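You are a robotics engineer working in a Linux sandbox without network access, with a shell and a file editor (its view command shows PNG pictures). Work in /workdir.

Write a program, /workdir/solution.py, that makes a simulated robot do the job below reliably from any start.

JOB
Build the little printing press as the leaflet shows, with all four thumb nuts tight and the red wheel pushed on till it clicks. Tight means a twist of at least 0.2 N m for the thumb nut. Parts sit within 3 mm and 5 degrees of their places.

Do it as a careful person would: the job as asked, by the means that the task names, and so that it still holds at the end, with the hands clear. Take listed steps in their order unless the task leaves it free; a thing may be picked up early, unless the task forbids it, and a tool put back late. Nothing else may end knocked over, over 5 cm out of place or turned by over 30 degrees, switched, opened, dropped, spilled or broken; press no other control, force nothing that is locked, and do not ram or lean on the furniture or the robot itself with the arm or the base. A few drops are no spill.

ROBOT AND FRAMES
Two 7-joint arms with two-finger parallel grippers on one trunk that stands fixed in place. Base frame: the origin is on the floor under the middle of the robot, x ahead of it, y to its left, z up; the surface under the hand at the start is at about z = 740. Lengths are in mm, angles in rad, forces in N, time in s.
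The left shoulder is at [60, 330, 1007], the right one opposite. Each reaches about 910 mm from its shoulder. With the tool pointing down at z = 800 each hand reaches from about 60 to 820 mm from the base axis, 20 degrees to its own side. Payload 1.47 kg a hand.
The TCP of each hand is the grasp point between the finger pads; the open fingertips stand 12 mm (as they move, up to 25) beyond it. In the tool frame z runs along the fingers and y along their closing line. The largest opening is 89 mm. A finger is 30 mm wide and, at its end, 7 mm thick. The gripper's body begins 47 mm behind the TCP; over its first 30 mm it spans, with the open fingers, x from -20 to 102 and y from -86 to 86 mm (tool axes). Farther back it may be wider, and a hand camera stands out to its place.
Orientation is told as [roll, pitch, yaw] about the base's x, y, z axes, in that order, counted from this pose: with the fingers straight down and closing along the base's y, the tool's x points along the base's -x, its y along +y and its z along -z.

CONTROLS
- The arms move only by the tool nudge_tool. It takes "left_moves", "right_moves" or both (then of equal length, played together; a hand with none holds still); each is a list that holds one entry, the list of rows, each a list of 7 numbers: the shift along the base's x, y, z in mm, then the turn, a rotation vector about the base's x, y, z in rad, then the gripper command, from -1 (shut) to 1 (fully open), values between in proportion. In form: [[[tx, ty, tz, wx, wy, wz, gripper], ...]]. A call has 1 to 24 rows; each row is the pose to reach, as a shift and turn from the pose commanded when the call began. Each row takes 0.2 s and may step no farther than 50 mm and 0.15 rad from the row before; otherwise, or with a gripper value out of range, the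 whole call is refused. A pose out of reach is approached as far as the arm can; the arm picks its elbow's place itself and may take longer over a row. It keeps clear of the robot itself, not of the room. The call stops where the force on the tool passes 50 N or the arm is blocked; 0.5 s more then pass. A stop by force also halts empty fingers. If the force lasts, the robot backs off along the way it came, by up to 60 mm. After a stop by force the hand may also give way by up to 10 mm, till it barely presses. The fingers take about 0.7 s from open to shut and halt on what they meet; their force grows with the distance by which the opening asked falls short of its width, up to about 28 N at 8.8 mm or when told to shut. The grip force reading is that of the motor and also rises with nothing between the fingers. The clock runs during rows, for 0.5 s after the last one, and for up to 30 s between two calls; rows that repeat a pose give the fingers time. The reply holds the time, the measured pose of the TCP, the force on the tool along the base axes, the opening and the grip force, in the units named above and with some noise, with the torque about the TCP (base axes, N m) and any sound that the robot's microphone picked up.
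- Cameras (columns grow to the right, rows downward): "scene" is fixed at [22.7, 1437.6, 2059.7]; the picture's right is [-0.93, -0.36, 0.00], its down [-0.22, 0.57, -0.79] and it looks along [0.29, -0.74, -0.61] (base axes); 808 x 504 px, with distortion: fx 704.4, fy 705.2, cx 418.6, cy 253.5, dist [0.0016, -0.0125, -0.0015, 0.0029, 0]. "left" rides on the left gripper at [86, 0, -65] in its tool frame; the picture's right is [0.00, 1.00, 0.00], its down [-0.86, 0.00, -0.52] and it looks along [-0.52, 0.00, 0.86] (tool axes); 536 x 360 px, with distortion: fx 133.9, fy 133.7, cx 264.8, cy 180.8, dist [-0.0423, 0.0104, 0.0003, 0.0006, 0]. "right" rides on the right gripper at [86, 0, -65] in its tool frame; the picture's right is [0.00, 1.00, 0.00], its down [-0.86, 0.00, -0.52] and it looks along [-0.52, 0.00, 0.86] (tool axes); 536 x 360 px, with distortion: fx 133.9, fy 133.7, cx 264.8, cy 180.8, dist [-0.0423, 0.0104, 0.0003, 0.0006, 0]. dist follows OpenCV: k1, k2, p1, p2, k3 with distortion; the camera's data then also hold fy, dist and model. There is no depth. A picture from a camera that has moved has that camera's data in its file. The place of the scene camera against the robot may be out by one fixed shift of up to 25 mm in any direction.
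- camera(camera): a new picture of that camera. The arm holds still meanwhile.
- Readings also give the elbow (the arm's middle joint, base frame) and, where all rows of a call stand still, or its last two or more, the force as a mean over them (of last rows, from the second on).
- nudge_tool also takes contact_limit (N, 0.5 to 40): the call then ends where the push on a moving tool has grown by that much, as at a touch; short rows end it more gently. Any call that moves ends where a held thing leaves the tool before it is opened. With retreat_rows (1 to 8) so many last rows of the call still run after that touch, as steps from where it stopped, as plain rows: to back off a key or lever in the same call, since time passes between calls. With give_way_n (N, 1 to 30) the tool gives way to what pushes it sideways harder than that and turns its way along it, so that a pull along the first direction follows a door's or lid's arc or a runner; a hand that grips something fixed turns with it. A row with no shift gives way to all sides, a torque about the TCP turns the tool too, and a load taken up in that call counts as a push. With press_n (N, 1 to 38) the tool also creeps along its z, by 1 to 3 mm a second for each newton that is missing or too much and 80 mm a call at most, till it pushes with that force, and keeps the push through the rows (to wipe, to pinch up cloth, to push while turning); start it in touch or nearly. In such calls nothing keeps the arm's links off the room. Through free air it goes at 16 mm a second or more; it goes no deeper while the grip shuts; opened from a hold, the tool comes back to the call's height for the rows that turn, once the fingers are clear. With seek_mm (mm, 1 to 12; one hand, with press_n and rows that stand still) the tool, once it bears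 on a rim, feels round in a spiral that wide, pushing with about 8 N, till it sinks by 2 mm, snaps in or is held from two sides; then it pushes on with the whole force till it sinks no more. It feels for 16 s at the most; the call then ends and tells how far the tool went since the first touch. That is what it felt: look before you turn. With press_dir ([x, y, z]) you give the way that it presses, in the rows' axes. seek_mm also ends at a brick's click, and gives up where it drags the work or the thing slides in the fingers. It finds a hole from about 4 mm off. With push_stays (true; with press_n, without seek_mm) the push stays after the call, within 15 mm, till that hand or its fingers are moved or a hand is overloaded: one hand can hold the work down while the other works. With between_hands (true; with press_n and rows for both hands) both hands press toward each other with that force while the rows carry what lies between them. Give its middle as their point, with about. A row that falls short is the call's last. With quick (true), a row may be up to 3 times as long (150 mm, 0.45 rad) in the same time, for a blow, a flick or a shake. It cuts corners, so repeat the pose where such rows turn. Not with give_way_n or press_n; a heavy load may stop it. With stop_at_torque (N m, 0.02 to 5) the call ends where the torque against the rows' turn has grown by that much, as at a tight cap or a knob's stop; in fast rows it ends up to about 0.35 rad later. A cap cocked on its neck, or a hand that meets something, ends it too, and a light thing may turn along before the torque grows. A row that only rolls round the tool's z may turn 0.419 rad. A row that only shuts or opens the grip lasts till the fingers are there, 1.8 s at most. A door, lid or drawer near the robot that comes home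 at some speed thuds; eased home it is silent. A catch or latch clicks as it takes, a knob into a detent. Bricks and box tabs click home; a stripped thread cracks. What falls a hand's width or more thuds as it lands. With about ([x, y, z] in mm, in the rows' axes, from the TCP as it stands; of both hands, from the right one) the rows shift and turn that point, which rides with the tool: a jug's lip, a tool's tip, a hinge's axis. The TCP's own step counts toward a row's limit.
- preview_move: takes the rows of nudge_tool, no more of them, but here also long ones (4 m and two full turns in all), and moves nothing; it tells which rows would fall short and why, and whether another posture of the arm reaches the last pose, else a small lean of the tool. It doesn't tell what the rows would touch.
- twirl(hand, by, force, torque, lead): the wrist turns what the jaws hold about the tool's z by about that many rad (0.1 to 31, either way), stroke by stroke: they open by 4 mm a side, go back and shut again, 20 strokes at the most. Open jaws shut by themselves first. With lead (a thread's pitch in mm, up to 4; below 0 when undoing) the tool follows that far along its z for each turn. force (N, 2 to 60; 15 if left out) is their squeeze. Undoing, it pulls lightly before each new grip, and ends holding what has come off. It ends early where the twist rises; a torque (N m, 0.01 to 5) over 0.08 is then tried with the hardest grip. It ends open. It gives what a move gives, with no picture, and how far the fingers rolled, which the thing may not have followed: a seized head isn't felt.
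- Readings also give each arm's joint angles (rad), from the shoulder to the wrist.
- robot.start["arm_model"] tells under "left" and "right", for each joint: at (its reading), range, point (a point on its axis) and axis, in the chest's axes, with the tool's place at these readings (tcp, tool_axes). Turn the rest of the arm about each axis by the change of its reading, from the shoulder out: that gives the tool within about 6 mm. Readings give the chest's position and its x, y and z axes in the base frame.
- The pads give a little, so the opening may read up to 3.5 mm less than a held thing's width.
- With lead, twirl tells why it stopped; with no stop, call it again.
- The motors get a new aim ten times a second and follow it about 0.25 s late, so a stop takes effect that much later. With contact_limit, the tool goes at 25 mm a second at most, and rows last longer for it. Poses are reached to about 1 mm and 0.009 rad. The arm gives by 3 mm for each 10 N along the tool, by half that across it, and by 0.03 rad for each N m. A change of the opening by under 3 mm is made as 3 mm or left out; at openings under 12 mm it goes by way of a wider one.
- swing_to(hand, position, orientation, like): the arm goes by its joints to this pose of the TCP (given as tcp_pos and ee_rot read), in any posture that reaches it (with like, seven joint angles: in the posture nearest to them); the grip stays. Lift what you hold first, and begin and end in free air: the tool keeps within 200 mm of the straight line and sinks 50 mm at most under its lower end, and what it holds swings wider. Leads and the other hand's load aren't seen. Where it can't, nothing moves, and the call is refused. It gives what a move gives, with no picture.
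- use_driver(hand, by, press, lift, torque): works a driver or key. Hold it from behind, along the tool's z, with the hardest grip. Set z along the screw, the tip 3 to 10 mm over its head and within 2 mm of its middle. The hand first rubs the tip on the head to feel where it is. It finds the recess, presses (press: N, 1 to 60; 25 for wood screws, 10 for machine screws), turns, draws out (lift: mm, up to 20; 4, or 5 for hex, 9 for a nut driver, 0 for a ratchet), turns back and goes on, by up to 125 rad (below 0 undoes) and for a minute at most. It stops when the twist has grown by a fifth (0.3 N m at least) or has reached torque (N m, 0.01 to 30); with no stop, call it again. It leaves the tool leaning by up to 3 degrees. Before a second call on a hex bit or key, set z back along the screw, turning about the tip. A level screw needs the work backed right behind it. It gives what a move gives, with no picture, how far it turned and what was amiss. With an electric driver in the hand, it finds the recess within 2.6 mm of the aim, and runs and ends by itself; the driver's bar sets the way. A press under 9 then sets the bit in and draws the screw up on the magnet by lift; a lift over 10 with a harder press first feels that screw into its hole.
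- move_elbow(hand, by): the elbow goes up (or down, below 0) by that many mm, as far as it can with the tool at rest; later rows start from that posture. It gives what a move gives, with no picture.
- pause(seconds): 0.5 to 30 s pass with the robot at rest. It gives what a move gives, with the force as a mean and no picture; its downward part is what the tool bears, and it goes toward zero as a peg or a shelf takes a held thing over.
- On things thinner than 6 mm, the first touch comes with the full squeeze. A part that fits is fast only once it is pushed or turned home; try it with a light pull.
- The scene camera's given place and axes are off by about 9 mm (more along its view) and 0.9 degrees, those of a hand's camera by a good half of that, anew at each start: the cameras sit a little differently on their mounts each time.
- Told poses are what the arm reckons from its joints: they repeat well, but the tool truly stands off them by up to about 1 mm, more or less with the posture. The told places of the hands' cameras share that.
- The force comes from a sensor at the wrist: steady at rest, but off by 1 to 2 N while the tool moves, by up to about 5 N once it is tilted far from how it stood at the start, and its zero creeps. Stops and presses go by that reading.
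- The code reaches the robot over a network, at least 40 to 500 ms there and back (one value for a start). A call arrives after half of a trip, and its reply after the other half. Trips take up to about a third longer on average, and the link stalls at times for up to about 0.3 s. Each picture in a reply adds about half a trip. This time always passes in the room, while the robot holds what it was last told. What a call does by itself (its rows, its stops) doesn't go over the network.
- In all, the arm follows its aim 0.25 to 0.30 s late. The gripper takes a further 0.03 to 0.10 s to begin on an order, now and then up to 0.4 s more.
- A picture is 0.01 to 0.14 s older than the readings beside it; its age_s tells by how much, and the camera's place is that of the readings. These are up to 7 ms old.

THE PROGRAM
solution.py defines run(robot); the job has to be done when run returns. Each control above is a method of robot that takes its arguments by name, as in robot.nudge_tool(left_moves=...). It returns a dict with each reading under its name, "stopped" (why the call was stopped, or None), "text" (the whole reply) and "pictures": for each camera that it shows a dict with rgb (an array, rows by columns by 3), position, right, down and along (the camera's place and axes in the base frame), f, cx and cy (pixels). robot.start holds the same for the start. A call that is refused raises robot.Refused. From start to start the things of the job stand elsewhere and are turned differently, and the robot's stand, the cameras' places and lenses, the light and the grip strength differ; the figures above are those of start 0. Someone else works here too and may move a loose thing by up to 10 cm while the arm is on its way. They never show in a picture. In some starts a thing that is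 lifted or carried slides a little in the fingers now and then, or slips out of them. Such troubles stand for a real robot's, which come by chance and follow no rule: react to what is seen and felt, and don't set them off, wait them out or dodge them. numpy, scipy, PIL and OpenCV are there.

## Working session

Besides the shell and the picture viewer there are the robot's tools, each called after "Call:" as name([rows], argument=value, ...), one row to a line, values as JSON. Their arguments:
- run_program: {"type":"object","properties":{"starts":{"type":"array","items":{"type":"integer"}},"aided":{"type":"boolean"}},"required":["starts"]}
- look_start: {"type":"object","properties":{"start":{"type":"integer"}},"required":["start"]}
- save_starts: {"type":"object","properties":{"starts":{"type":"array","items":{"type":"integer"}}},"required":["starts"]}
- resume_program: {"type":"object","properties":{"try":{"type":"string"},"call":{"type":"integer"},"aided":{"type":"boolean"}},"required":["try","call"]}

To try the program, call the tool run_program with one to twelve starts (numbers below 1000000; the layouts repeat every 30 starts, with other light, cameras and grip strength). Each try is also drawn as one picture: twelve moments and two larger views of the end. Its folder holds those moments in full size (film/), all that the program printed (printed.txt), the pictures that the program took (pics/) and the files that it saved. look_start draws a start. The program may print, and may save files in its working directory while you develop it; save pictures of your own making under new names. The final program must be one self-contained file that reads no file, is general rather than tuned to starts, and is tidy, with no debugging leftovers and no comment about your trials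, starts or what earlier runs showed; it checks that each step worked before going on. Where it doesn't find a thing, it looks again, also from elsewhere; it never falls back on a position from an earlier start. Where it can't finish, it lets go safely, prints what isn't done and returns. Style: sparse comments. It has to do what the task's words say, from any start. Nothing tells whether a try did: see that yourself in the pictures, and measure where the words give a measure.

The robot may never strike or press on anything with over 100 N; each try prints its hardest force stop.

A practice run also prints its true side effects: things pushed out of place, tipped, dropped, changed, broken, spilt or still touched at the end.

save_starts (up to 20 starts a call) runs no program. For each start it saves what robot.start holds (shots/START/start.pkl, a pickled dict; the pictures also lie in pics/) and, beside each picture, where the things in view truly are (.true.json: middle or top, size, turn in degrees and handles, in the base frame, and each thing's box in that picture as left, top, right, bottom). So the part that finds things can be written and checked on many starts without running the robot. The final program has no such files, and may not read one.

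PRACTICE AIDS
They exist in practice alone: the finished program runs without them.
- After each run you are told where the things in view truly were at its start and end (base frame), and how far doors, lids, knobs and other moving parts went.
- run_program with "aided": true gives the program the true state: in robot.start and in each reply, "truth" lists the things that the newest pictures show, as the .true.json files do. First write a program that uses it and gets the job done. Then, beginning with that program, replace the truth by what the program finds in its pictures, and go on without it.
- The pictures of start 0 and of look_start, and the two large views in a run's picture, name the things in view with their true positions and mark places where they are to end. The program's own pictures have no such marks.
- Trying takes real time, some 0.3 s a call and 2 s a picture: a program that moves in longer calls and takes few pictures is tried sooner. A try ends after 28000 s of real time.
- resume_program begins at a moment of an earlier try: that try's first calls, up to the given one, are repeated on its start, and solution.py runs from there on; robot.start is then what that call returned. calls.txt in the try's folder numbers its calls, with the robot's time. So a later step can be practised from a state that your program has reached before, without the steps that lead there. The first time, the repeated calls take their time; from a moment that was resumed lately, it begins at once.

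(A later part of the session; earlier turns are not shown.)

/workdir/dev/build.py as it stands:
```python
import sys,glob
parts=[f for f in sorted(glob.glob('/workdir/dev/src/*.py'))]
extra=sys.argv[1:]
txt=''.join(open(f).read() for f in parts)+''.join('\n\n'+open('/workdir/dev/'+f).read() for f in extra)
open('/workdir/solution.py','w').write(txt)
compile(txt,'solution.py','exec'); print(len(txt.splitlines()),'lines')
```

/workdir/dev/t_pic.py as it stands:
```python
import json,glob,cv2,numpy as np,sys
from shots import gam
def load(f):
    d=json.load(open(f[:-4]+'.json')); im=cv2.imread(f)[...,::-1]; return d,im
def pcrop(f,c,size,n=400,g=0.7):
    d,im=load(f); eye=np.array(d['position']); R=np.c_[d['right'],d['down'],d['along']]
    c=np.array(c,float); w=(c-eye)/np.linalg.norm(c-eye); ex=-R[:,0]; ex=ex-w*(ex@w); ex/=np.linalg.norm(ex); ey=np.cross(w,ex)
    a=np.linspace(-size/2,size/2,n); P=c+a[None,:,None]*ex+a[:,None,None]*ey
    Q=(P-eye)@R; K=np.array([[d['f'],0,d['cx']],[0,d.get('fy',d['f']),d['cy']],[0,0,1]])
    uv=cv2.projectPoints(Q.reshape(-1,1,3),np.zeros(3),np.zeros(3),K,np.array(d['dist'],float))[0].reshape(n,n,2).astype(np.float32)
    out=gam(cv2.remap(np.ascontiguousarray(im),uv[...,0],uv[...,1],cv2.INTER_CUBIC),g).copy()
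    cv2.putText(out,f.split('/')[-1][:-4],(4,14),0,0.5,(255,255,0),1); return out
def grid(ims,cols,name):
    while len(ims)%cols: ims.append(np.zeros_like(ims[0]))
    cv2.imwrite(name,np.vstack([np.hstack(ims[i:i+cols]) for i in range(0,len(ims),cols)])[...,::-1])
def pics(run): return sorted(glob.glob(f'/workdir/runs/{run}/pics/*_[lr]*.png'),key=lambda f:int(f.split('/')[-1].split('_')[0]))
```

View /tmp/a.png

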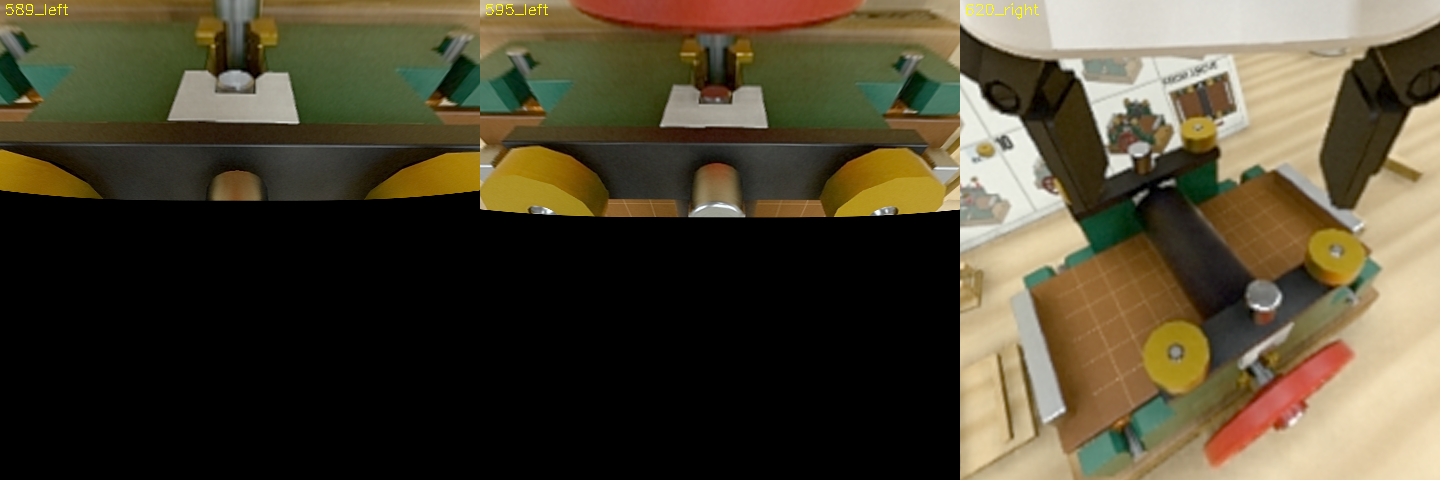

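View /tmp/b.png

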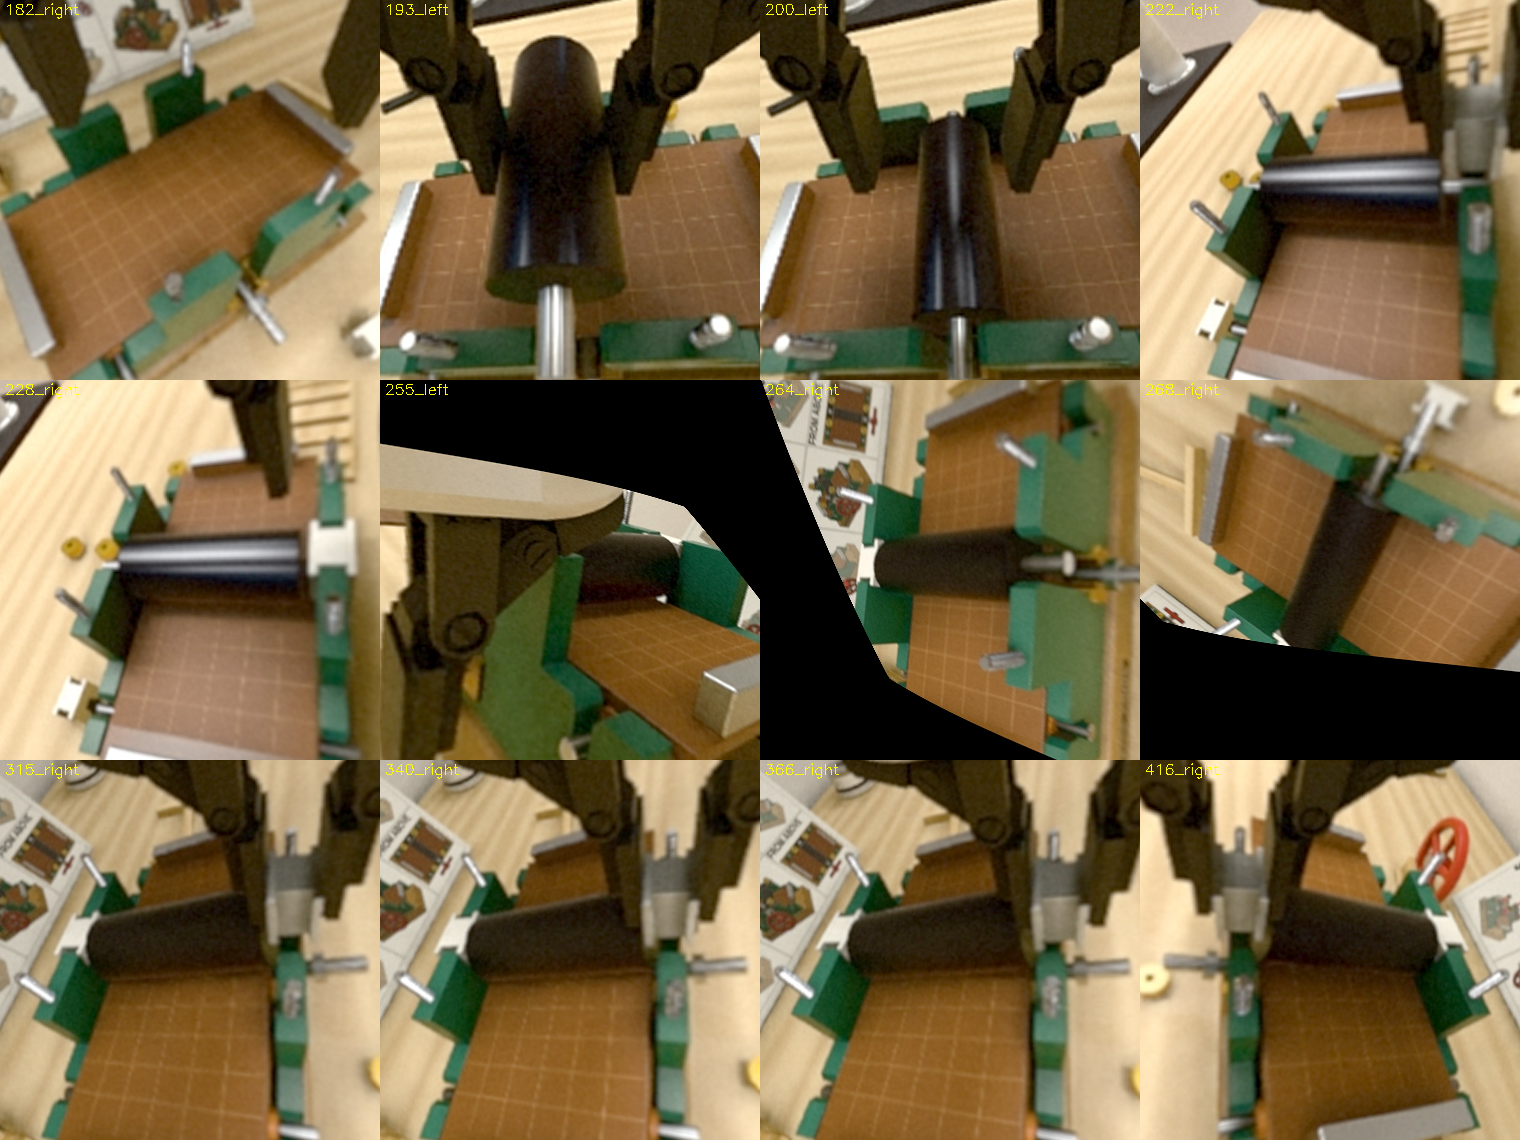

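```bash
cd /workdir/dev; export OMP_NUM_THREADS=1 OPENBLAS_NUM_THREADS=1; python - <<'E'
from t_pic import *
P={f.split('/')[-1].split('_')[0]:f for f in pics('058_start1190')}
ims=[pcrop(P[k],(595,-100,850),110,380,0.55) for k in ('200','228','264','268','315','416','691','763','972','974','1211','1442')]
grid(ims,4,'/tmp/b.png')
E
sed -n 1,205p src/c_parts.py | grep -n -i "white\|TOP\b\|top roller\|frame" 
```

```text
28:def frame_pieces():
44:    half, top = leg[0][0], leg[-1][1]
47:        pieces.append(prism(np.array(leg + [(10, top), (10, 0)]) * (s, 1), 0, -6.4, 6.4, stuff))
49:            pieces.append(prism(np.array(leg + [(15, top), (15, 0)]) * (s, 1), 0, *x, stuff))
64:FRAME = Solid(frame_pieces())
65:WALLS = Solid(frame_pieces()[1:], 50.0)
78:    """How a sort of part looks, lies, may be pinched and goes into the frame.
160:TOP = roller("top roller", 20, roller_pieces(20, 49.5, "rubber", 4.6), "rubber", [(0, 0, 108)], 45)
161:WHITE = Kind("white bearing", bearing_pieces((13.2, 26), [(5.6, 0), (5.6, 26)], "white"), "white",
185:KINDS = (BRONZE, DRIVE, GUIDE, BED, TOP, WHITE, BRIDGE, NUT, WHEEL)
186:BOLD_FIRST = (WHEEL, BED, TOP, GUIDE, DRIVE, BRIDGE, WHITE, NUT, BRONZE)
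```

View /tmp/b.png

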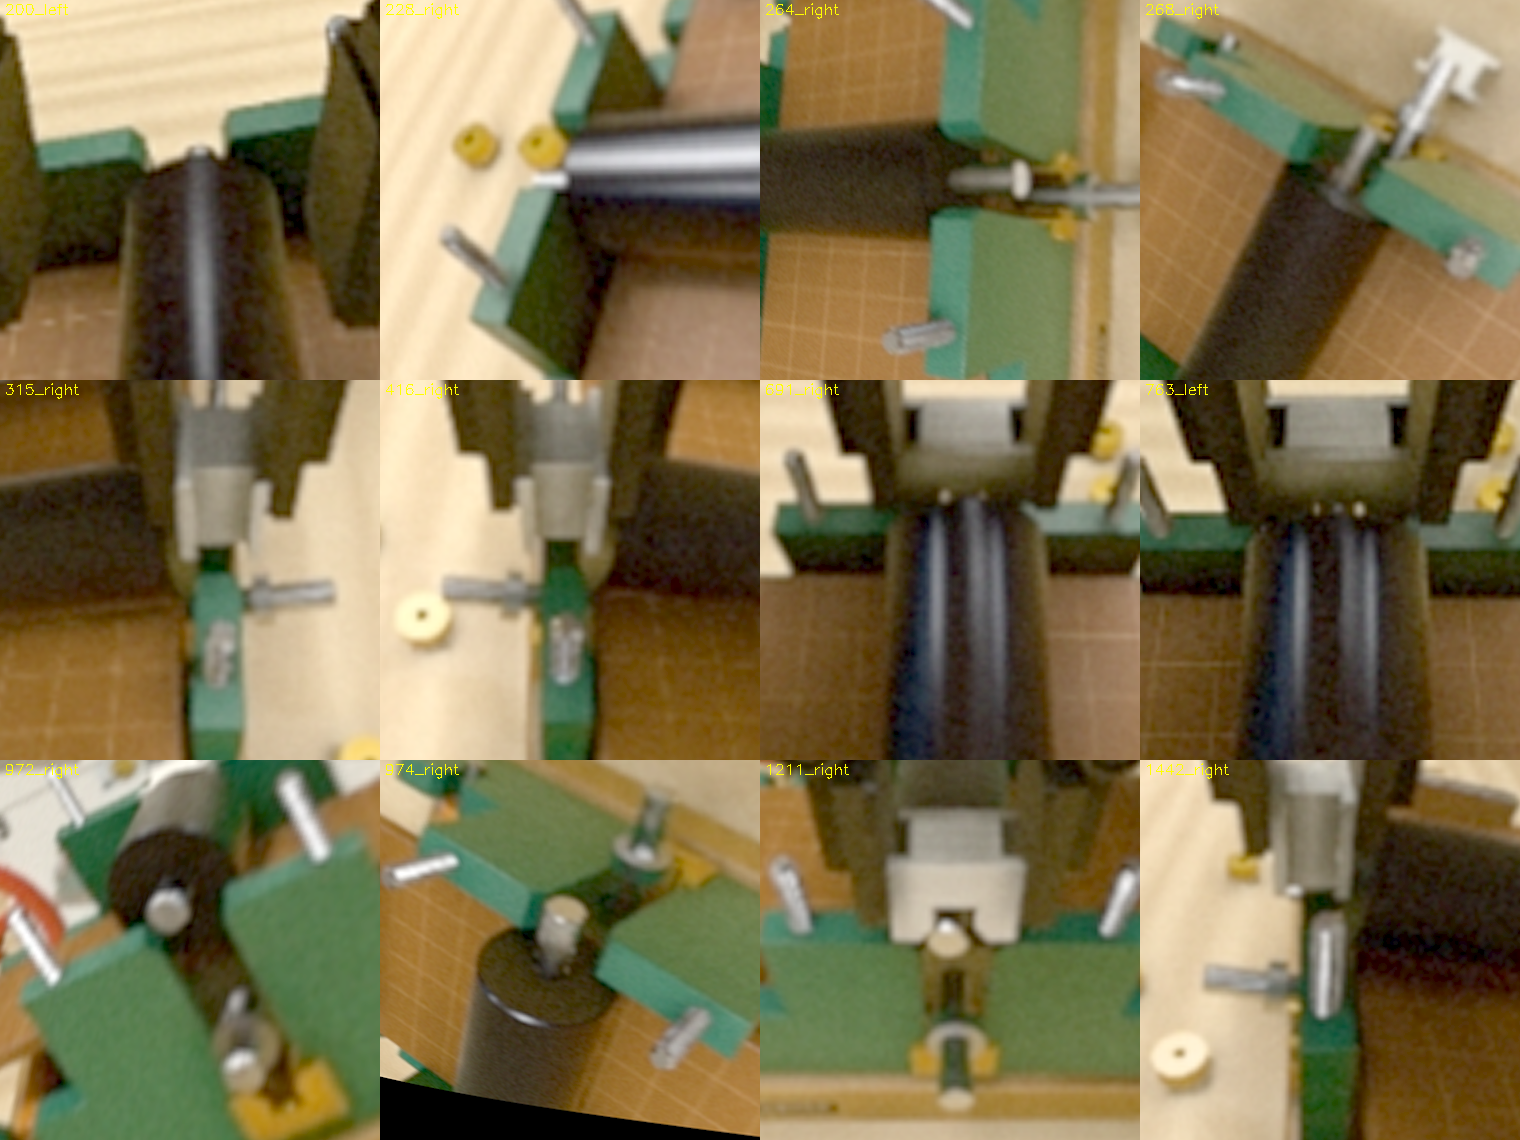

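```bash
cd /workdir/dev; python build.py xlog.py; sed -n 20,66p src/c_parts.py; sed -n 150,186p src/c_parts.py
```

```text
2360 lines
    for s in (-1, 1):
        pieces += [prism(finger * (s, 1), 0, -15.3, 15.3, "hand"), prism(links * (s, 1), 0, -15, 15, "hand"),
                   box((-7, 7), (s * g, s * (g + 13.5)), (t - 30, t - 6.6), "hand")]
    camera = [box((76, 110), (-16, 16), (-98, -55), "hand"),
              prism([(30, -110), (80, -78), (92, -95), (30, -130)], 1, -14, 14, "hand")]
    return Solid(pieces + camera, 4.0), Solid(pieces[:1] + pieces[3:], 50.0)


def frame_pieces():
    half = [[(10.4, 50), (54, 50), (54, 128), (13.4, 128), (10.4, 123)],
            [(53, 50), (75.6, 50), (75.6, 84), (72.6, 88), (53, 88)],
            [(74, 50), (86, 50), (86, 69), (74, 69)],
            [(84.4, 50), (104, 50), (104, 88), (87.4, 88), (84.4, 84)]]
    pieces = [box((-72, 72), (-125, 125), (0, 39), "wood")]
    for x in (-60, 60):
        pieces.append(box((x - 6, x + 6), (-104, 104), (38, 51), "green"))
        for s in (-1, 1):
            pieces += [prism(np.array(o) * (s, 1), 0, x - 6, x + 6, "green") for o in half]
            pieces.append(rod(3, 2, 127, 151, "steel", (x, s * 42), 12))
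    return pieces


def bearing_pieces(floor, leg, stuff):
    """An H in plan; `leg` is the outline of one side of its U, without the flanges' outer edge."""
    half, top = leg[0][0], leg[-1][1]
    pieces = [box((-9.4, 9.4), (-half, half), floor, stuff)]
    for s in (-1, 1):
        pieces.append(prism(np.array(leg + [(10, top), (10, 0)]) * (s, 1), 0, -6.4, 6.4, stuff))
        for x in ((-9.4, -6.4), (6.4, 9.4)):
            pieces.append(prism(np.array(leg + [(15, top), (15, 0)]) * (s, 1), 0, *x, stuff))
    return pieces


def roller_pieces(radius, length, stuff, thick, end=-70.5):
    return [rod(thick, 0, end, 70.5, "steel", sides=12), rod(radius, 0, -length, length, stuff, sides=32)]


def wheel_pieces():
    a = np.arange(31) * np.pi / 15
    u = np.c_[np.cos(a), np.sin(a)]
    pieces = [rod(11.5, 0, -9, 11.5, "red"), rod(9.3, 0, -11, -8, "cap", sides=16)]
    return pieces + [prism([p * 43, p * 52, q * 52, q * 43], 0, -5.6, 5.6, "red") for p, q in zip(u, u[1:])]


FRAME = Solid(frame_pieces())
WALLS = Solid(frame_pieces()[1:], 50.0)
LEAFLET = Solid([prism([(-6, 0), (190, 0), (190, 340), (86, 340)], 1, -235, 235, "paper")], 12.0)
              [(60, 0, 51), (-60, 0, 51)], 83, [EX], bearing_pinches(10), drop=66, tips=TIPPED)
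DRIVE = roller("drive roller", 18, roller_pieces(18, 49.5, "steel", 5, -99) + [rod(9, 0, -79, -73, "steel", sides=12)],
               "steel", [(0, 0, 64)], 86, flips=False)
GUIDE = roller("guide roller", 9, roller_pieces(9, 52.3, "orange", 4), "orange", [(0, 80, 73), (0, -80, 73)], 28,
               more=[pinch((44, 0, 0), EY, 18, (7, 4), range(30, 61, 5), corners=[10], penalty=2 * ROUGH)]
               + [pinch((x, 0, 0), EY, 18, (3, 1), range(-60, 61, 10), corners=[10], penalty=2 * ROUGH) for x in (18, 36)])
BED = Kind("bed", [box((-53, 53), (-110, 110), (0, 6), "brown")]
           + [box((-40, 40), (y - 5.7, y + 5.7), (6, 22), "steel") for y in (-104, 104)], "brown",
           [(0, 0, 82)], 78, [EX], [pinch((0, 104, 14), EY, 12, (5.5, 3.5, 1.5, -1))], rest=BED_REST, shelf=16,
           slants=[nudged(np.eye(4), vec(0, 0, 0, -a, 0, 0), vec(0, 104, 14)) for a in (0.13, 0.26)])
TOP = roller("top roller", 20, roller_pieces(20, 49.5, "rubber", 4.6), "rubber", [(0, 0, 108)], 45)
WHITE = Kind("white bearing", bearing_pieces((13.2, 26), [(5.6, 0), (5.6, 26)], "white"), "white",
             [(60, 0, 100), (-60, 0, 100)], 34, [EX],
             bearing_pinches(18) + [pinch((0, 0, 5), EX, 18.7, (3, 1), range(120, 241, 10), penalty=2 * ROUGH)],
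             drop=22, tips=TIPPED, knob=(0, 0, 26))
BRIDGE = Kind("bridge", [box((-10, 10), (-54, 54), (0, 8), "black"), rod(6.6, 2, 7, 25.7, "steel", sides=16)]
              + [rod(4.1, 2, 7, 8.02, "hole", (0, y), 12) for y in (-42, 42)], "black",
              [(60, 0, 128), (-60, 0, 128)], 29, [EX, EY],
              [pinch((0, 0, 4), EX, 20, (1, 0, -1), ALL_ROUND, corners=[10]), pinch((0, 0, 17), EY, 13.4, (6, 3), penalty=0.7),
               pinch((0, 0, 20), EY, 13.4, (3, 1.5, 0), corners=[-3, -5], penalty=ROUGH),
               pinch((0, 28, 4), EX, 20, (0,), range(-180, 180, 10), corners=[10], penalty=2 * ROUGH),
               pinch((0, 26, 4), EZ, 8, (8, 5), ALL_ROUND, penalty=2 * ROUGH)]
              + [pinch((0, 0, 17), level(a), 13.4, (5, 2), corners=[8], penalty=ROUGH) for a in range(0, 180, 15)],
              drop=8, tips=[(0, 90, 0), (0, 101, 0), (159, 0, 0)])
NUT = Kind("thumb nut", [rod(12.3, 2, 5, 15, "yellow"), rod(7.5, 2, 0, 6, "yellow"), rod(3.1, 2, -0.02, 15.02, "hole", sides=12)],
           "yellow", [(x, y, 136) for x in (60, -60) for y in (42, -42)], 15, [EX, EY],
           [pinch((0, 0, 10), EY, 24.8, (7, 5, 3, 1), ALL_ROUND, corners=[8, 13]),
            pinch((0, 0, 10), EY, 24.8, (0, -1.5), ALL_ROUND, corners=[4], penalty=ROUGH)],
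           EZ, False, short=6, tips=[(0, 44, 0), (0, 90, 0), (180, 0, 0)])
WHEEL = Kind("wheel", wheel_pieces(), "red", [(-90, 0, 64)], 24, [EY, EZ],
             [pinch((-4, 0, -0.7), EY, 22.6, (0,), range(-80, -24, 5), 15),
              pinch((-4, 0, -0.7), EY, 22.6, (0,), range(-20, -9, 5), 15, penalty=0.6),
              pinch((4, 0, -0.7), EY, 22.6, (0,), range(25, 81, 5), -15, penalty=ROUGH),
              pinch((0, 0, 47.5), EX, 11.2, (7, 4), range(-20, 21, 5), penalty=0.5)], EX, False, -EX, drop=8, short=3,
             rest=WHEEL_REST, shelf=6, tips=[(0, a, 0) for a in (90, -90, 66, -66)], knob=(-5.6, 0, 0))
KINDS = (BRONZE, DRIVE, GUIDE, BED, TOP, WHITE, BRIDGE, NUT, WHEEL)
BOLD_FIRST = (WHEEL, BED, TOP, GUIDE, DRIVE, BRIDGE, WHITE, NUT, BRONZE)
```

Call:
run_program(starts=[1190,1220])

```text
start 1190: the program ran to its end; ended at 1736 s after 597 calls; force stops 0; side effects: none; picture: runs/059_start1190/film.png
truly, at the start (base frame, mm): bronze bearing middle [531.0, -24.0, 750.0], turned 171.0 degrees; white bearing middle [594.0, -368.0, 753.0], turned -91.0 degrees; black bridge middle [687.0, -560.0, 753.0], turned 103.0 degrees; bronze bearing middle [467.0, -221.0, 750.0], turned -16.0 degrees; white bearing middle [516.0, -169.0, 753.0], turned 87.0 degrees; black bridge middle [365.0, -340.0, 753.0], turned 117.0 degrees; drive roller middle [681.0, 106.0, 766.0], turned -92.0 degrees; dark top roller middle [697.0, 180.0, 768.0], turned -92.0 degrees; orange guide roller middle [699.0, 247.0, 757.0], turned -92.0 degrees; orange guide roller middle [701.0, 297.0, 757.0], turned -92.0 degrees; brown press bed middle [736.0, -350.0, 767.0], turned -84.0 degrees; thumb nut middle [431.0, -6.0, 747.0], turned -131.0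 degrees; thumb nut middle [539.0, 107.0, 747.0], turned -92.0 degrees; thumb nut middle [526.0, -66.0, 747.0], turned -7.0 degrees; thumb nut middle [480.0, -10.0, 747.0], turned -174.0 degrees; red hand wheel middle [817.0, 53.0, 798.0], turned -102.0 degrees
truly, at the end (base frame, mm): bronze bearing middle [590.0, -100.0, 801.0], turned -90.0 degrees; white bearing middle [710.0, -100.0, 853.0], turned 90.0 degrees; black bridge middle [710.0, -100.0, 881.0], turned 90.0 degrees; white bearing middle [590.0, -100.0, 853.0], turned 90.0 degrees; black bridge middle [591.0, -100.0, 881.0], turned -90.0 degrees; drive roller middle [637.0, -100.0, 804.0], turned -90.0 degrees; dark top roller middle [650.0, -100.0, 848.0], turned -90.0 degrees; orange guide roller middle [649.0, -180.0, 813.0], turned -90.0 degrees; orange guide roller middle [650.0, -20.0, 813.0], turned 90.0 degrees; brown press bed middle [651.0, -101.0, 833.0], turned -90.0 degrees; thumb nut middle [590.0, -58.0, 883.0], turned 46.0 degrees; thumb nut middle [590.0, -142.0, 883.0], turned 22.0 degrees; thumb nut middle [710.0, -58.0, 883.0], turned 41.0 degrees; thumb nut middle [710.0, -142.0, 883.0], turned -124.0 degrees; red hand wheel middle [561.0, -100.0, 804.0], turned -90.0 degrees

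start 1220: the program ran to its end; ended at 1647 s after 569 calls; force stops 0; side effects: none; picture: runs/059_start1220/film.png
truly, at the start (base frame, mm): bronze bearing middle [531.0, -24.0, 750.0], turned 171.0 degrees; white bearing middle [594.0, -368.0, 753.0], turned -91.0 degrees; black bridge middle [687.0, -560.0, 753.0], turned 103.0 degrees; bronze bearing middle [467.0, -221.0, 750.0], turned -16.0 degrees; white bearing middle [516.0, -169.0, 753.0], turned 87.0 degrees; black bridge middle [365.0, -340.0, 753.0], turned 117.0 degrees; drive roller middle [681.0, 106.0, 766.0], turned -92.0 degrees; dark top roller middle [697.0, 180.0, 768.0], turned -92.0 degrees; orange guide roller middle [699.0, 247.0, 757.0], turned -92.0 degrees; orange guide roller middle [701.0, 297.0, 757.0], turned -92.0 degrees; brown press bed middle [736.0, -350.0, 767.0], turned -84.0 degrees; thumb nut middle [431.0, -6.0, 747.0], turned -131.0 degrees; thumb nut middle [539.0, 107.0, 747.0], turned -92.0 degrees; thumb nut middle [526.0, -66.0, 747.0], turned -7.0 degrees; thumb nut middle [480.0, -10.0, 747.0], turned -174.0 degrees; red hand wheel middle [817.0, 53.0, 798.0], turned -102.0 degrees
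truly, at the end (base frame, mm): bronze bearing middle [590.0, -100.0, 801.0], turned -90.0 degrees; white bearing middle [710.0, -100.0, 853.0], turned 90.0 degrees; black bridge middle [711.0, -100.0, 881.0], turned 90.0 degrees; white bearing middle [590.0, -100.0, 853.0], turned 90.0 degrees; black bridge middle [590.0, -100.0, 881.0], turned 90.0 degrees; drive roller middle [637.0, -100.0, 804.0], turned -90.0 degrees; dark top roller middle [651.0, -100.0, 848.0], turned -90.0 degrees; orange guide roller middle [649.0, -180.0, 813.0], turned -90.0 degrees; orange guide roller middle [651.0, -20.0, 813.0], turned 90.0 degrees; brown press bed middle [649.0, -99.0, 833.0], turned -90.0 degrees; thumb nut middle [590.0, -142.0, 883.0], turned -2.0 degrees; thumb nut middle [710.0, -142.0, 883.0], turned 14.0 degrees; thumb nut middle [710.0, -58.0, 883.0], turned 38.0 degrees; thumb nut middle [590.0, -58.0, 883.0], turned -92.0 degrees; red hand wheel middle [561.0, -100.0, 804.0], turned -90.0 degrees
```

```bash
cd /workdir/dev; grep -n "fit white bearing 0" -A75 ../runs/059_start1190/log.txt | cut -c1-150; cat xlog.py xres.py
```

```text
import pickle, time, traceback
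np.set_printoptions(suppress=True,linewidth=200,precision=2)
NAMES={'bronze bearing':'bronze bearing','drive roller':'drive roller','orange guide roller':'guide roller','brown press bed':'bed','dark top roller':'top roller','white bearing':'white bearing','black bridge':'bridge','thumb nut':'thumb nut','red hand wheel':'wheel'}
LOGF=open('log.txt','a'); X=dict(calls=0,rig=None,depth=0,tag='')
def log(*a):
    r=X['rig']; print(f"{X['calls']:4d} {r.reading['time_s'] if r else 0:6.0f} "+'  '*X['depth']+' '.join(str(x) for x in a),file=LOGF,flush=True)
def dd(A,B): return np.r_[A[:3,3]-B[:3,3],np.degrees(rotvec(A[:3,:3]@B[:3,:3].T))].round(1)
def true_err(thing,T=None):
    c=[t for t in X['rig'].reading.get('truth',[]) if NAMES.get(t['name'])==thing.kind.name]
    if not c: return ''
    T=thing.T if T is None else T
    P=apply(T,thing.solid.corners); m=(P.min(0)+P.max(0))/2 if thing.kind is not DRIVE else apply(T,thing.solid.middle)
    t=min(c,key=lambda t:np.linalg.norm(t['centre']-m)); return f"truth-est {(t['centre']-m).round(1)}"
def show(a):
    if isinstance(a,Thing): return f"{a.kind.name}@{a.middle.round()}"
    if isinstance(a,Kind): return a.name
    if isinstance(a,Arm): return a.hand
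    if isinstance(a,np.ndarray) and a.shape==(2,): return str(a.round())
    if isinstance(a,Plan):
        lean=lambda T:np.degrees(stance(T)[3:]).round()
        return f"<{a.arm.hand} {show(a.thing)} w{a.width} gap{a.gap:.0f} d{a.drop:.0f} {lean(a.thing.T@a.turn@a.hold)}->{lean(a.goal@a.hold)}>"
    if isinstance(a,(int,float,str)): return str(round(a,2) if isinstance(a,float) else a)
    return ''
def wrapm(cls,name,after=None,quiet=False):
    f=getattr(cls,name)
    def g(self,*a,**k):
        if name=='search' and not any(map(self.missing,a[0])): return True
        if not quiet: log(name,*filter(None,map(show,a))); X['depth']+=1
        old=X['tag']; X['tag']=name if not quiet else old
        try:
            r=f(self,*a,**k)
            if after: after(self,r,*a)
            return r
        except (Trouble,Stuck) as e:
            if not getattr(e,'told',0): log('!!',type(e).__name__,e); e.told=1
            raise
        finally:
            X['tag']=old
            if not quiet: X['depth']-=1
    setattr(cls,name,g)
_call=Rig.call
def call(self,name,**k):
    X['rig']=self; X['calls']+=1
    r=_call(self,name,**k)
    st=r.get('stopped')
    if st and not('contact_limit' in k or 'stop_at_torque' in k) or 'out of reach' in r['text'] or r.get('heard'):
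        log('..',name,'stop=',st,'heard=',r.get('heard'),'REACH' if 'out of reach' in r['text'] else '',[(a.hand,a.T[:3,3].round(),a.force.round()) for a in self.arms if a is self.busy])
    if name=='swing_to': log('swing',k['hand'])
    if X['tag']=='tighten' and name=='nudge_tool' and self.busy:
        a=self.busy; n=min((t for t in self.things if t.kind is NUT),key=lambda t:np.linalg.norm(t.middle-a.T[:3,3]))
        X.setdefault('tw',[]).append(('S' if st else 's' if 'stop_at_torque' in k else '')+'%.2f'%(a.get('ft_torque')[2]+np.cross(a.T[:3,3]-n.T[:3,3],a.force)[2]/1000))
    return r
Rig.call=call
_look=Rig.look
def look(self,arm):
    v=_look(self,arm); d=dict(self.reading); d.update(mount=arm.mount,leaflet=self.leaflet,F=self.F,things=[(t.kind.name,t.T,t.seat) for t in self.things],load=(arm.load.kind.name,arm.load.hold,arm.load.width) if arm.load else None)
    d['index']=self.loose(arm.load.kind).index(arm.load) if arm.load and arm.load.seat is None else 0
    d['pictures']={arm.hand:d['pictures'][arm.hand]}
    pickle.dump(d,open(f"shot_{X['calls']:04d}_{arm.hand}_{X['tag']}.pkl",'wb')); return v
Rig.look=look
def save_state(self):
    pickle.dump(dict(reading={k:v for k,v in self.reading.items() if k!='pictures'},F=self.F,leaflet=self.leaflet,mounts=[a.mount for a in self.arms],asked=[a.asked for a in self.arms],busy=self.busy and self.busy.hand,things=[(t.kind.name,t.T,t.seat) for t in self.things],rests=[([k.name for k in KINDS if k.rest is S][0],T) for S,T in self.rests],slots=[(k.name,T) for k,T in self.slots],open=[(k.name,s) for k,s in self.open],model=self.robot.start['arm_model'] if 'arm_model' in self.robot.start else None),open(f"state_{X['calls']:04d}.pkl",'wb'))
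_persist=Builder.persist
def persist(self,step,*a):
    if self.F is not None and not any(arm.load for arm in self.arms): save_state(self)
    return _persist(self,step,*a)
Builder.persist=persist
wrapm(Rig,'survey',lambda s,r:log('F',s.F[:3,3],round(np.degrees(heading(s.F)),2),s.leaflet[:2,3],len(s.things),'things',[k.name for k in KINDS if len(s.loose(k))<len(k.seats)]))
wrapm(Rig,'search',lambda s,r,*a:log('searched',r)); wrapm(Rig,'forget')
def lie(t): return round(float(np.degrees(np.arccos(np.clip(t.T[2,2],-1,1)))))
wrapm(Rig,'search_near',lambda s,r,p:log('near',p.round(),[f"{show(t)} lie{lie(t)} {true_err(t)}" for t in s.things if t.seat is None and np.linalg.norm(t.middle[:2]-p)<120],'missing',[k.name for k in KINDS if s.missing(k)]))
wrapm(Builder,'slide',lambda s,r,t,*a:log('slid',dd(t.T,s.F)[:3],true_err(t))); wrapm(Builder,'rake'); wrapm(Builder,'drag'); wrapm(Builder,'plan_drag',lambda s,r,t:log('drag plan',r[0] and show(r[0]),r[1]),True); wrapm(Builder,'put_back'); wrapm(Builder,'confirm',None,True); wrapm(Builder,'make_room'); wrapm(Builder,'roll_out',lambda s,r,t:r and log('rolled out'),True)
wrapm(Builder,'mount'); wrapm(Builder,'shift'); wrapm(Builder,'set_down'); wrapm(Builder,'set_in'); wrapm(Builder,'centre_bed',lambda s,r:log('bed',dd(s.seated(BED,0).T,s.seat_pose(BED,0)),true_err(s.seated(BED,0))))
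wrapm(Builder,'take',lambda s,r,p,*a:log('held gap',p.arm.gap,true_err(p.thing)))
wrapm(Builder,'push_home',lambda s,r,t:log('pushed'))
wrapm(Builder,'tighten',lambda s,r,t:log('tight',*X.pop('tw')))
wrapm(Builder,'plan_stroke',lambda s,r,t:log('stroke',r[0].hand,len(r[1]),np.degrees(stance(r[1][0])[3:]).round()),True)
wrapm(Builder,'plan_push',lambda s,r,t,*p:log('push',r[0].hand,np.degrees(stance(r[1])[3:]).round()),True)
wrapm(Builder,'gauge',lambda s,r,t,*a:log('gauge',(r[0]-t.T)[:3,3].round(1),round(r[1],2),np.round(r[2],1),true_err(t)),True)
wrapm(Builder,'recover',None,True)
_sl=Builder.sight_load
def sight_load(self,arm,view):
    h=arm.load.hold; r=_sl(self,arm,view); log('load',round(r,2),dd(arm.load.hold,h),true_err(arm.load)); return r
Builder.sight_load=sight_load
wrapm(Builder,'sight_frame',lambda s,r,v:log('frame',dd(r,s.F)[:3]),True)
_sg=Builder.sight_loose
def sight_loose(self,thing,view,*a):
    T=thing.T; _sg(self,thing,view,*a); log('examine',round(max(X['find'][-2:]),2),dd(thing.T,T),true_err(thing))
Builder.sight_loose=sight_loose
_fi=Find.__init__
def fi(self,*a,**k):
    _fi(self,*a,**k); X['find']=X.get('find',[])[-3:]+[self.mark]
Find.__init__=fi
_creep=Arm.creep
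def creep(self,*goals,**k):
    goal=goals[-1]; f=self.force; r=_creep(self,*goals,**k); log('creep',dd(self.T,goal)[:3],(self.force-f).round(1),'STOP' if self.rig.reading['stopped'] else ''); return r
Arm.creep=creep
_run=run
def run(robot):
    t0=time.process_time()
    try: _run(robot)
    except Exception: log(traceback.format_exc()); raise
    log('end; cpu',round(time.process_time()-t0),'MB',__import__('resource').getrusage(0).ru_maxrss//1000)
def restore(robot,path):
    d=pickle.load(open(path,'rb')); K={k.name:k for k in KINDS}
    class Fake: start=d['reading']
    B=Builder(Fake); B.robot=robot; B.reading.update(robot.start); B.leaflet=d['leaflet']; B.F=d['F']; X['rig']=B; X['calls']=int(path[-8:-4])
    for n,T,seat in d['things']: t=Thing(K[n],T); t.seat=seat; B.things.append(t)
    B.rests=[(K[n].rest,T) for n,T in d['rests']]; B.slots=[(K[n],T) for n,T in d['slots']]; B.open=[(K[n],s) for n,s in d['open']]
    for a,m,g in zip(B.arms,d['mounts'],d['asked']): a.mount=m; a.asked=g
    B.busy=d['busy'] and B.arms[HANDS.index(d['busy'])]
    return B
def carry_on(B,n=99):
    try:
        while B.open and n:
            B.persist(B.fit,*B.open[0]); B.open.pop(0); n-=1
    except Stuck as e: print('stuck',e)
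    log('end')
```

```bash
cd /workdir/dev; grep -n "mount top roller" -A85 ../runs/059_start1190/log.txt | cut -c1-150; ls ../runs/059_start1190/state*; sed -n 150,240p ../runs/059_start1190/calls.txt | tr '\n' ';'
```

```text
103: 177    421 mount top roller 0
104- 177    421   take <left top roller@[696. 180. 768.] w40 gap64 d0 [ -0.  -5. 178.]->[ -12.   -5. -179.]>
105- 181    431     examine 0.41 [ 0.3 -0.3  0.1  0.   0.1 -0. ] 
106- 182    437     creep [ 0.2  0.8 -0.4] [ 0.2 -0.1  0.1] 
107- 184    441     held gap 39.9 
108- 184    441   set_in <left top roller@[697. 180. 768.] w40 gap64 d0 [ -0.  -5. 178.]->[ -12.   -5. -179.]> 0
109- 187    448     load 0.57 [-0.   0.5  0.8 -0.  -0.5  0.1] 
110- 187    448     frame [ 0.3 -1.3  0.2]
111- 190    456     creep [-0.2 -0.3  1.8] [0.8 0.3 2.7] 
112- 193    460 frame [ 0.5 -1.4  0.4]
113- 193    460 gauge [-0.9  0.9 -0.6] 0.49 2.8 
114- 193    460 shift
115- 193    460 slide top roller@[650. -99. 848.] 10
116- 193    460   take <right top roller@[650. -99. 848.] w40 gap64 d64 [  -0.    0. -180.]->[  -0.    0. -180.]> 0
117- 197    477     creep [-1.1 -0.4  0.5] [-0.2  0.   0. ] 
118- 198    479     held gap 39.9 
119- 204    492   slid [ -4.6  -0.3 108. ] 
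120- 204    492 mount white bearing 0
121- 204    492   take <right white bearing@[ 594. -367.  753.] w18.7 gap43 d19 [ -5.   0. -91.]->[ 5.  0. 90.]>
122- 207    499     examine 0.52 [ 0.4  0.5 -0.3 -0.   0.  -0.2] 
123- 208    505     creep [-0.2  0.5 -0.2] [-0.1  0.1  0.1] 
124- 210    509     held gap 18.9 
125- 210    509   set_in <right white bearing@[ 594. -367.  753.] w18.7 gap43 d19 [ -5.   0. -91.]->[ 5.  0. 90.]> 0
126- 214    520     load 0.55 [ 0.6  0.5  0.  -0.   0.2  0. ] 
127- 214    520     frame [-0.1 -0.8  0.1]
128- 217    526     creep [-0.2  0.5  0.4] [-0.4  2.7 -0.4] 
129- 220    530 frame [-0.  -0.6 -0.1]
130- 220    530 gauge [-0.2  0.2  4. ] 0.8 2.2 
131- 220    530 push_home white bearing@[710. -99. 853.]
132- 220    530   push right [   0.   -5. -180.]
133- 223    539   creep [ 0.3 -0.1  2.1] [0.2 0.2 2.2] 
134- 231    552   pushed
135- 231    552 shift
136- 231    552 slide top roller@[645. -99. 848.] 10
137- 231    552   take <right top roller@[645. -99. 848.] w40 gap64 d64 [  -0.    0. -180.]->[  -0.    0. -180.]> 0
138- 235    563     creep [-0.  -0.6 -0.3] [0.1 0.  0.2] 
139- 236    565     held gap 39.9 
140- 242    578   slid [  0.8   0.1 108. ] 
141- 242    578 mount white bearing 1
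142- 242    578   take <right white bearing@[ 516. -169.  753.] w18.7 gap29 d10 [ -0.   0. -94.]->[ -0.   0. -90.]>
143- 245    585     examine 0.46 [-0.   1.2 -0.4 -0.   0.   0.5] 
144- 246    591     creep [ 0.3 -0.2 -0.4] [ 0.  -0.1  0. ] 
145- 248    594     held gap 18.9 
146- 248    594   set_in <right white bearing@[ 516. -168.  753.] w18.7 gap29 d10 [ -0.   0. -93.]->[ -0.   0. -90.]> 1
147- 252    601     load 0.67 [-0.8 -0.5  0.   0.  -0.  -0. ] 
148- 252    601     frame [-0.1  0.4  0.2]
149- 255    608     creep [ 0.2 -0.7 -0. ] [ 0.2 -2.4  0.6] 
150- 258    612 frame [0.2 0.1 0.4]
151- 258    612 gauge [0.1 0.2 0.1] 0.81 2.6 
152- 258    612 push_home white bearing@[590. -99. 853.]
153- 258    612   push right [   0.    5. -180.]
154- 261    621   creep [ 0.4 -0.3  2.1] [ 0.2 -0.2 -0.1] STOP
155- 268    632   pushed
156- 268    632 mount bridge 0
157- 268    632   take <right bridge@[ 687. -560.  753.] w20.0 gap44 d0 [  0.  -0. -77.]->[ -0.   0. -90.]>
158- 272    640     examine 0.5 [ 0.6  0.6 -0.1  0.1  0.   0.1] 
159- 273    646     creep [-0.1  0.2 -0.1] [0.1 0.1 0.2] 
160- 275    650     held gap 19.9 
161- 275    650   set_in <right bridge@[ 688. -559.  753.] w20.0 gap44 d0 [  0.   0. -77.]->[ -0.   0. -90.]> 0
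162- 278    657     load 0.59 [-0.6 -0.3  0.2  0.   0.1  0.2] 
163- 278    657     frame [ 0.2  0.1 -0.4]
164- 281    664     creep [ 0.4 -0.4  1.4] [ 0.4 -0.3  2.6] 
165- 284    668 frame [ 0.  -0.  -0.4]
166- 284    668 gauge [ 0.4 -0.6 -0.3] 0.66 2.1 
167- 284    668 mount bridge 1
168- 284    668   take <right bridge@[ 365. -340.  752.] w13.4 gap37 d0 [-2.  4. 27.]->[  -0.   -5. -180.]>
169- 288    679     examine 0.51 [-0.  -0.4  0.1 -0.   0.   0.3] 
170- 289    685     creep [0.3 0.1 0.2] [ 0.2  0.2 -0.1] 
171- 291    689     held gap 14.1 
172- 291    689   set_in <right bridge@[ 365. -340.  752.] w13.4 gap37 d0 [-2.  4. 27.]->[  -0.   -5. -180.]> 1
173- 295    699     load 0.68 [-1.4  0.4  1.3  0.2 -0.  -0.3] 
174- 295    699     frame [ 0.2 -0.4  0. ]
175- 298    706     creep [ 0.3 -0.1  1.6] [ 0.  -0.6  3.5] 
176- 301    710 frame [ 0.2  0.1 -0. ]
177- 301    710 gauge [ 0.3 -0.3 -0.2] 0.6 2.4 
178- 302    710 frame [ 0.2  0.1 -0. ]
179- 302    710 gauge [ 0.4 -0.3 -0.4] 0.66 2.6 
180- 302    710 mount thumb nut 0
181- 302    710   take <right thumb nut@[526. -66. 748.] w24.8 gap49 d0 [-0. -5. -1.]->[ 4. -3. 48.]>
182- 306    726     examine 0.54 [-0.5  0.8 -0.2 -0.  -0.   0. ] 
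183- 307    732     creep [-0.3 -0.2  0.2] [ 0.2 -0.4  0. ] 
184- 309    735     held gap 24.8 
185- 309    735   set_in <right thumb nut@[525. -65. 748.] w24.8 gap49 d0 [-0. -5. -1.]->[ 4. -3. 48.]> 0
186- 315    754     load 0.64 [ 0.1  0.3  0.1  0.  -0.1 -0. ] 
187- 315    754     frame [-0.4 -0.4  0. ]
188- 318    759     creep [0.  0.1 1.1] [0.2 0.  0.8] STOP
../runs/059_start1190/state_0027.pkl
../runs/059_start1190/state_0047.pkl
../runs/059_start1190/state_0068.pkl
../runs/059_start1190/state_0085.pkl
../runs/059_start1190/state_0117.pkl
../runs/059_start1190/state_0152.pkl
../runs/059_start1190/state_0177.pkl
../runs/059_start1190/state_0193.pkl
../runs/059_start1190/state_0231.pkl
../runs/059_start1190/state_0268.pkl
../runs/059_start1190/state_0284.pkl
../runs/059_start1190/state_0302.pkl
../runs/059_start1190/state_0366.pkl
../runs/059_start1190/state_0425.pkl
../runs/059_start1190/state_0485.pkl
../runs/059_start1190/state_0549.pkl
../runs/059_start1190/state_0594.pkl
../runs/059_start1190/state_0596.pkl
150 358.2 s nudge_tool;151 358.4 s camera;152 359.0 s camera;153 361.4 s nudge_tool;154 365.3 s swing_to;155 366.3 s nudge_tool;156 367.8 s nudge_tool;157 371.4 s nudge_tool;158 371.7 s camera;159 377.6 s nudge_tool;160 379.0 s nudge_tool;161 381.3 s nudge_tool;162 386.3 s nudge_tool;163 386.6 s camera;164 388.2 s nudge_tool;165 389.6 s nudge_tool;166 391.0 s nudge_tool;167 394.7 s nudge_tool;168 399.5 s nudge_tool;169 403.7 s nudge_tool;170 405.9 s nudge_tool;171 408.6 s nudge_tool;172 410.2 s nudge_tool;173 413.2 s nudge_tool;174 413.5 s camera;175 415.4 s nudge_tool;176 420.9 s nudge_tool;177 421.2 s camera;178 425.9 s nudge_tool;179 427.2 s nudge_tool;180 431.1 s nudge_tool;181 431.4 s camera;182 437.2 s nudge_tool;183 439.1 s nudge_tool;184 441.3 s nudge_tool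;185 445.9 s nudge_tool;186 447.7 s nudge_tool;187 448.0 s camera;188 449.5 s nudge_tool;189 450.9 s nudge_tool;190 455.5 s nudge_tool;191 456.7 s nudge_tool;192 459.7 s nudge_tool;193 460.0 s camera;194 466.1 s nudge_tool;195 467.4 s nudge_tool;196 471.1 s nudge_tool;197 477.2 s nudge_tool;198 478.6 s nudge_tool;199 481.2 s nudge_tool;200 483.2 s nudge_tool;201 485.2 s nudge_tool;202 487.2 s nudge_tool;203 489.3 s nudge_tool;204 492.3 s nudge_tool;205 494.3 s nudge_tool;206 499.3 s nudge_tool;207 499.6 s camera;208 505.2 s nudge_tool;209 506.4 s nudge_tool;210 508.6 s nudge_tool;211 514.4 s nudge_tool;212 518.6 s nudge_tool;213 520.4 s nudge_tool;214 520.7 s camera;215 522.1 s nudge_tool;216 523.5 s nudge_tool;217 525.9 s nudge_tool;218 527.1 s nudge_tool;219 530.2 s nudge_tool;220 530.5 s camera;221 532.0 s nudge_tool;222 535.8 s nudge_tool;223 539.0 s nudge_tool;224 540.4 s nudge_tool;225 541.8 s nudge_tool;226 543.3 s nudge_tool;227 544.7 s nudge_tool;228 546.1 s nudge_tool;229 547.5 s nudge_tool;230 550.9 s nudge_tool;231 552.5 s nudge_tool;232 554.4 s nudge_tool;233 556.0 s nudge_tool;234 557.8 s nudge_tool;235 563.3 s nudge_tool;236 565.2 s nudge_tool;237 567.9 s nudge_tool;238 569.7 s nudge_tool;239 571.5 s nudge_tool;240 573.2 s nudge_tool;
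```

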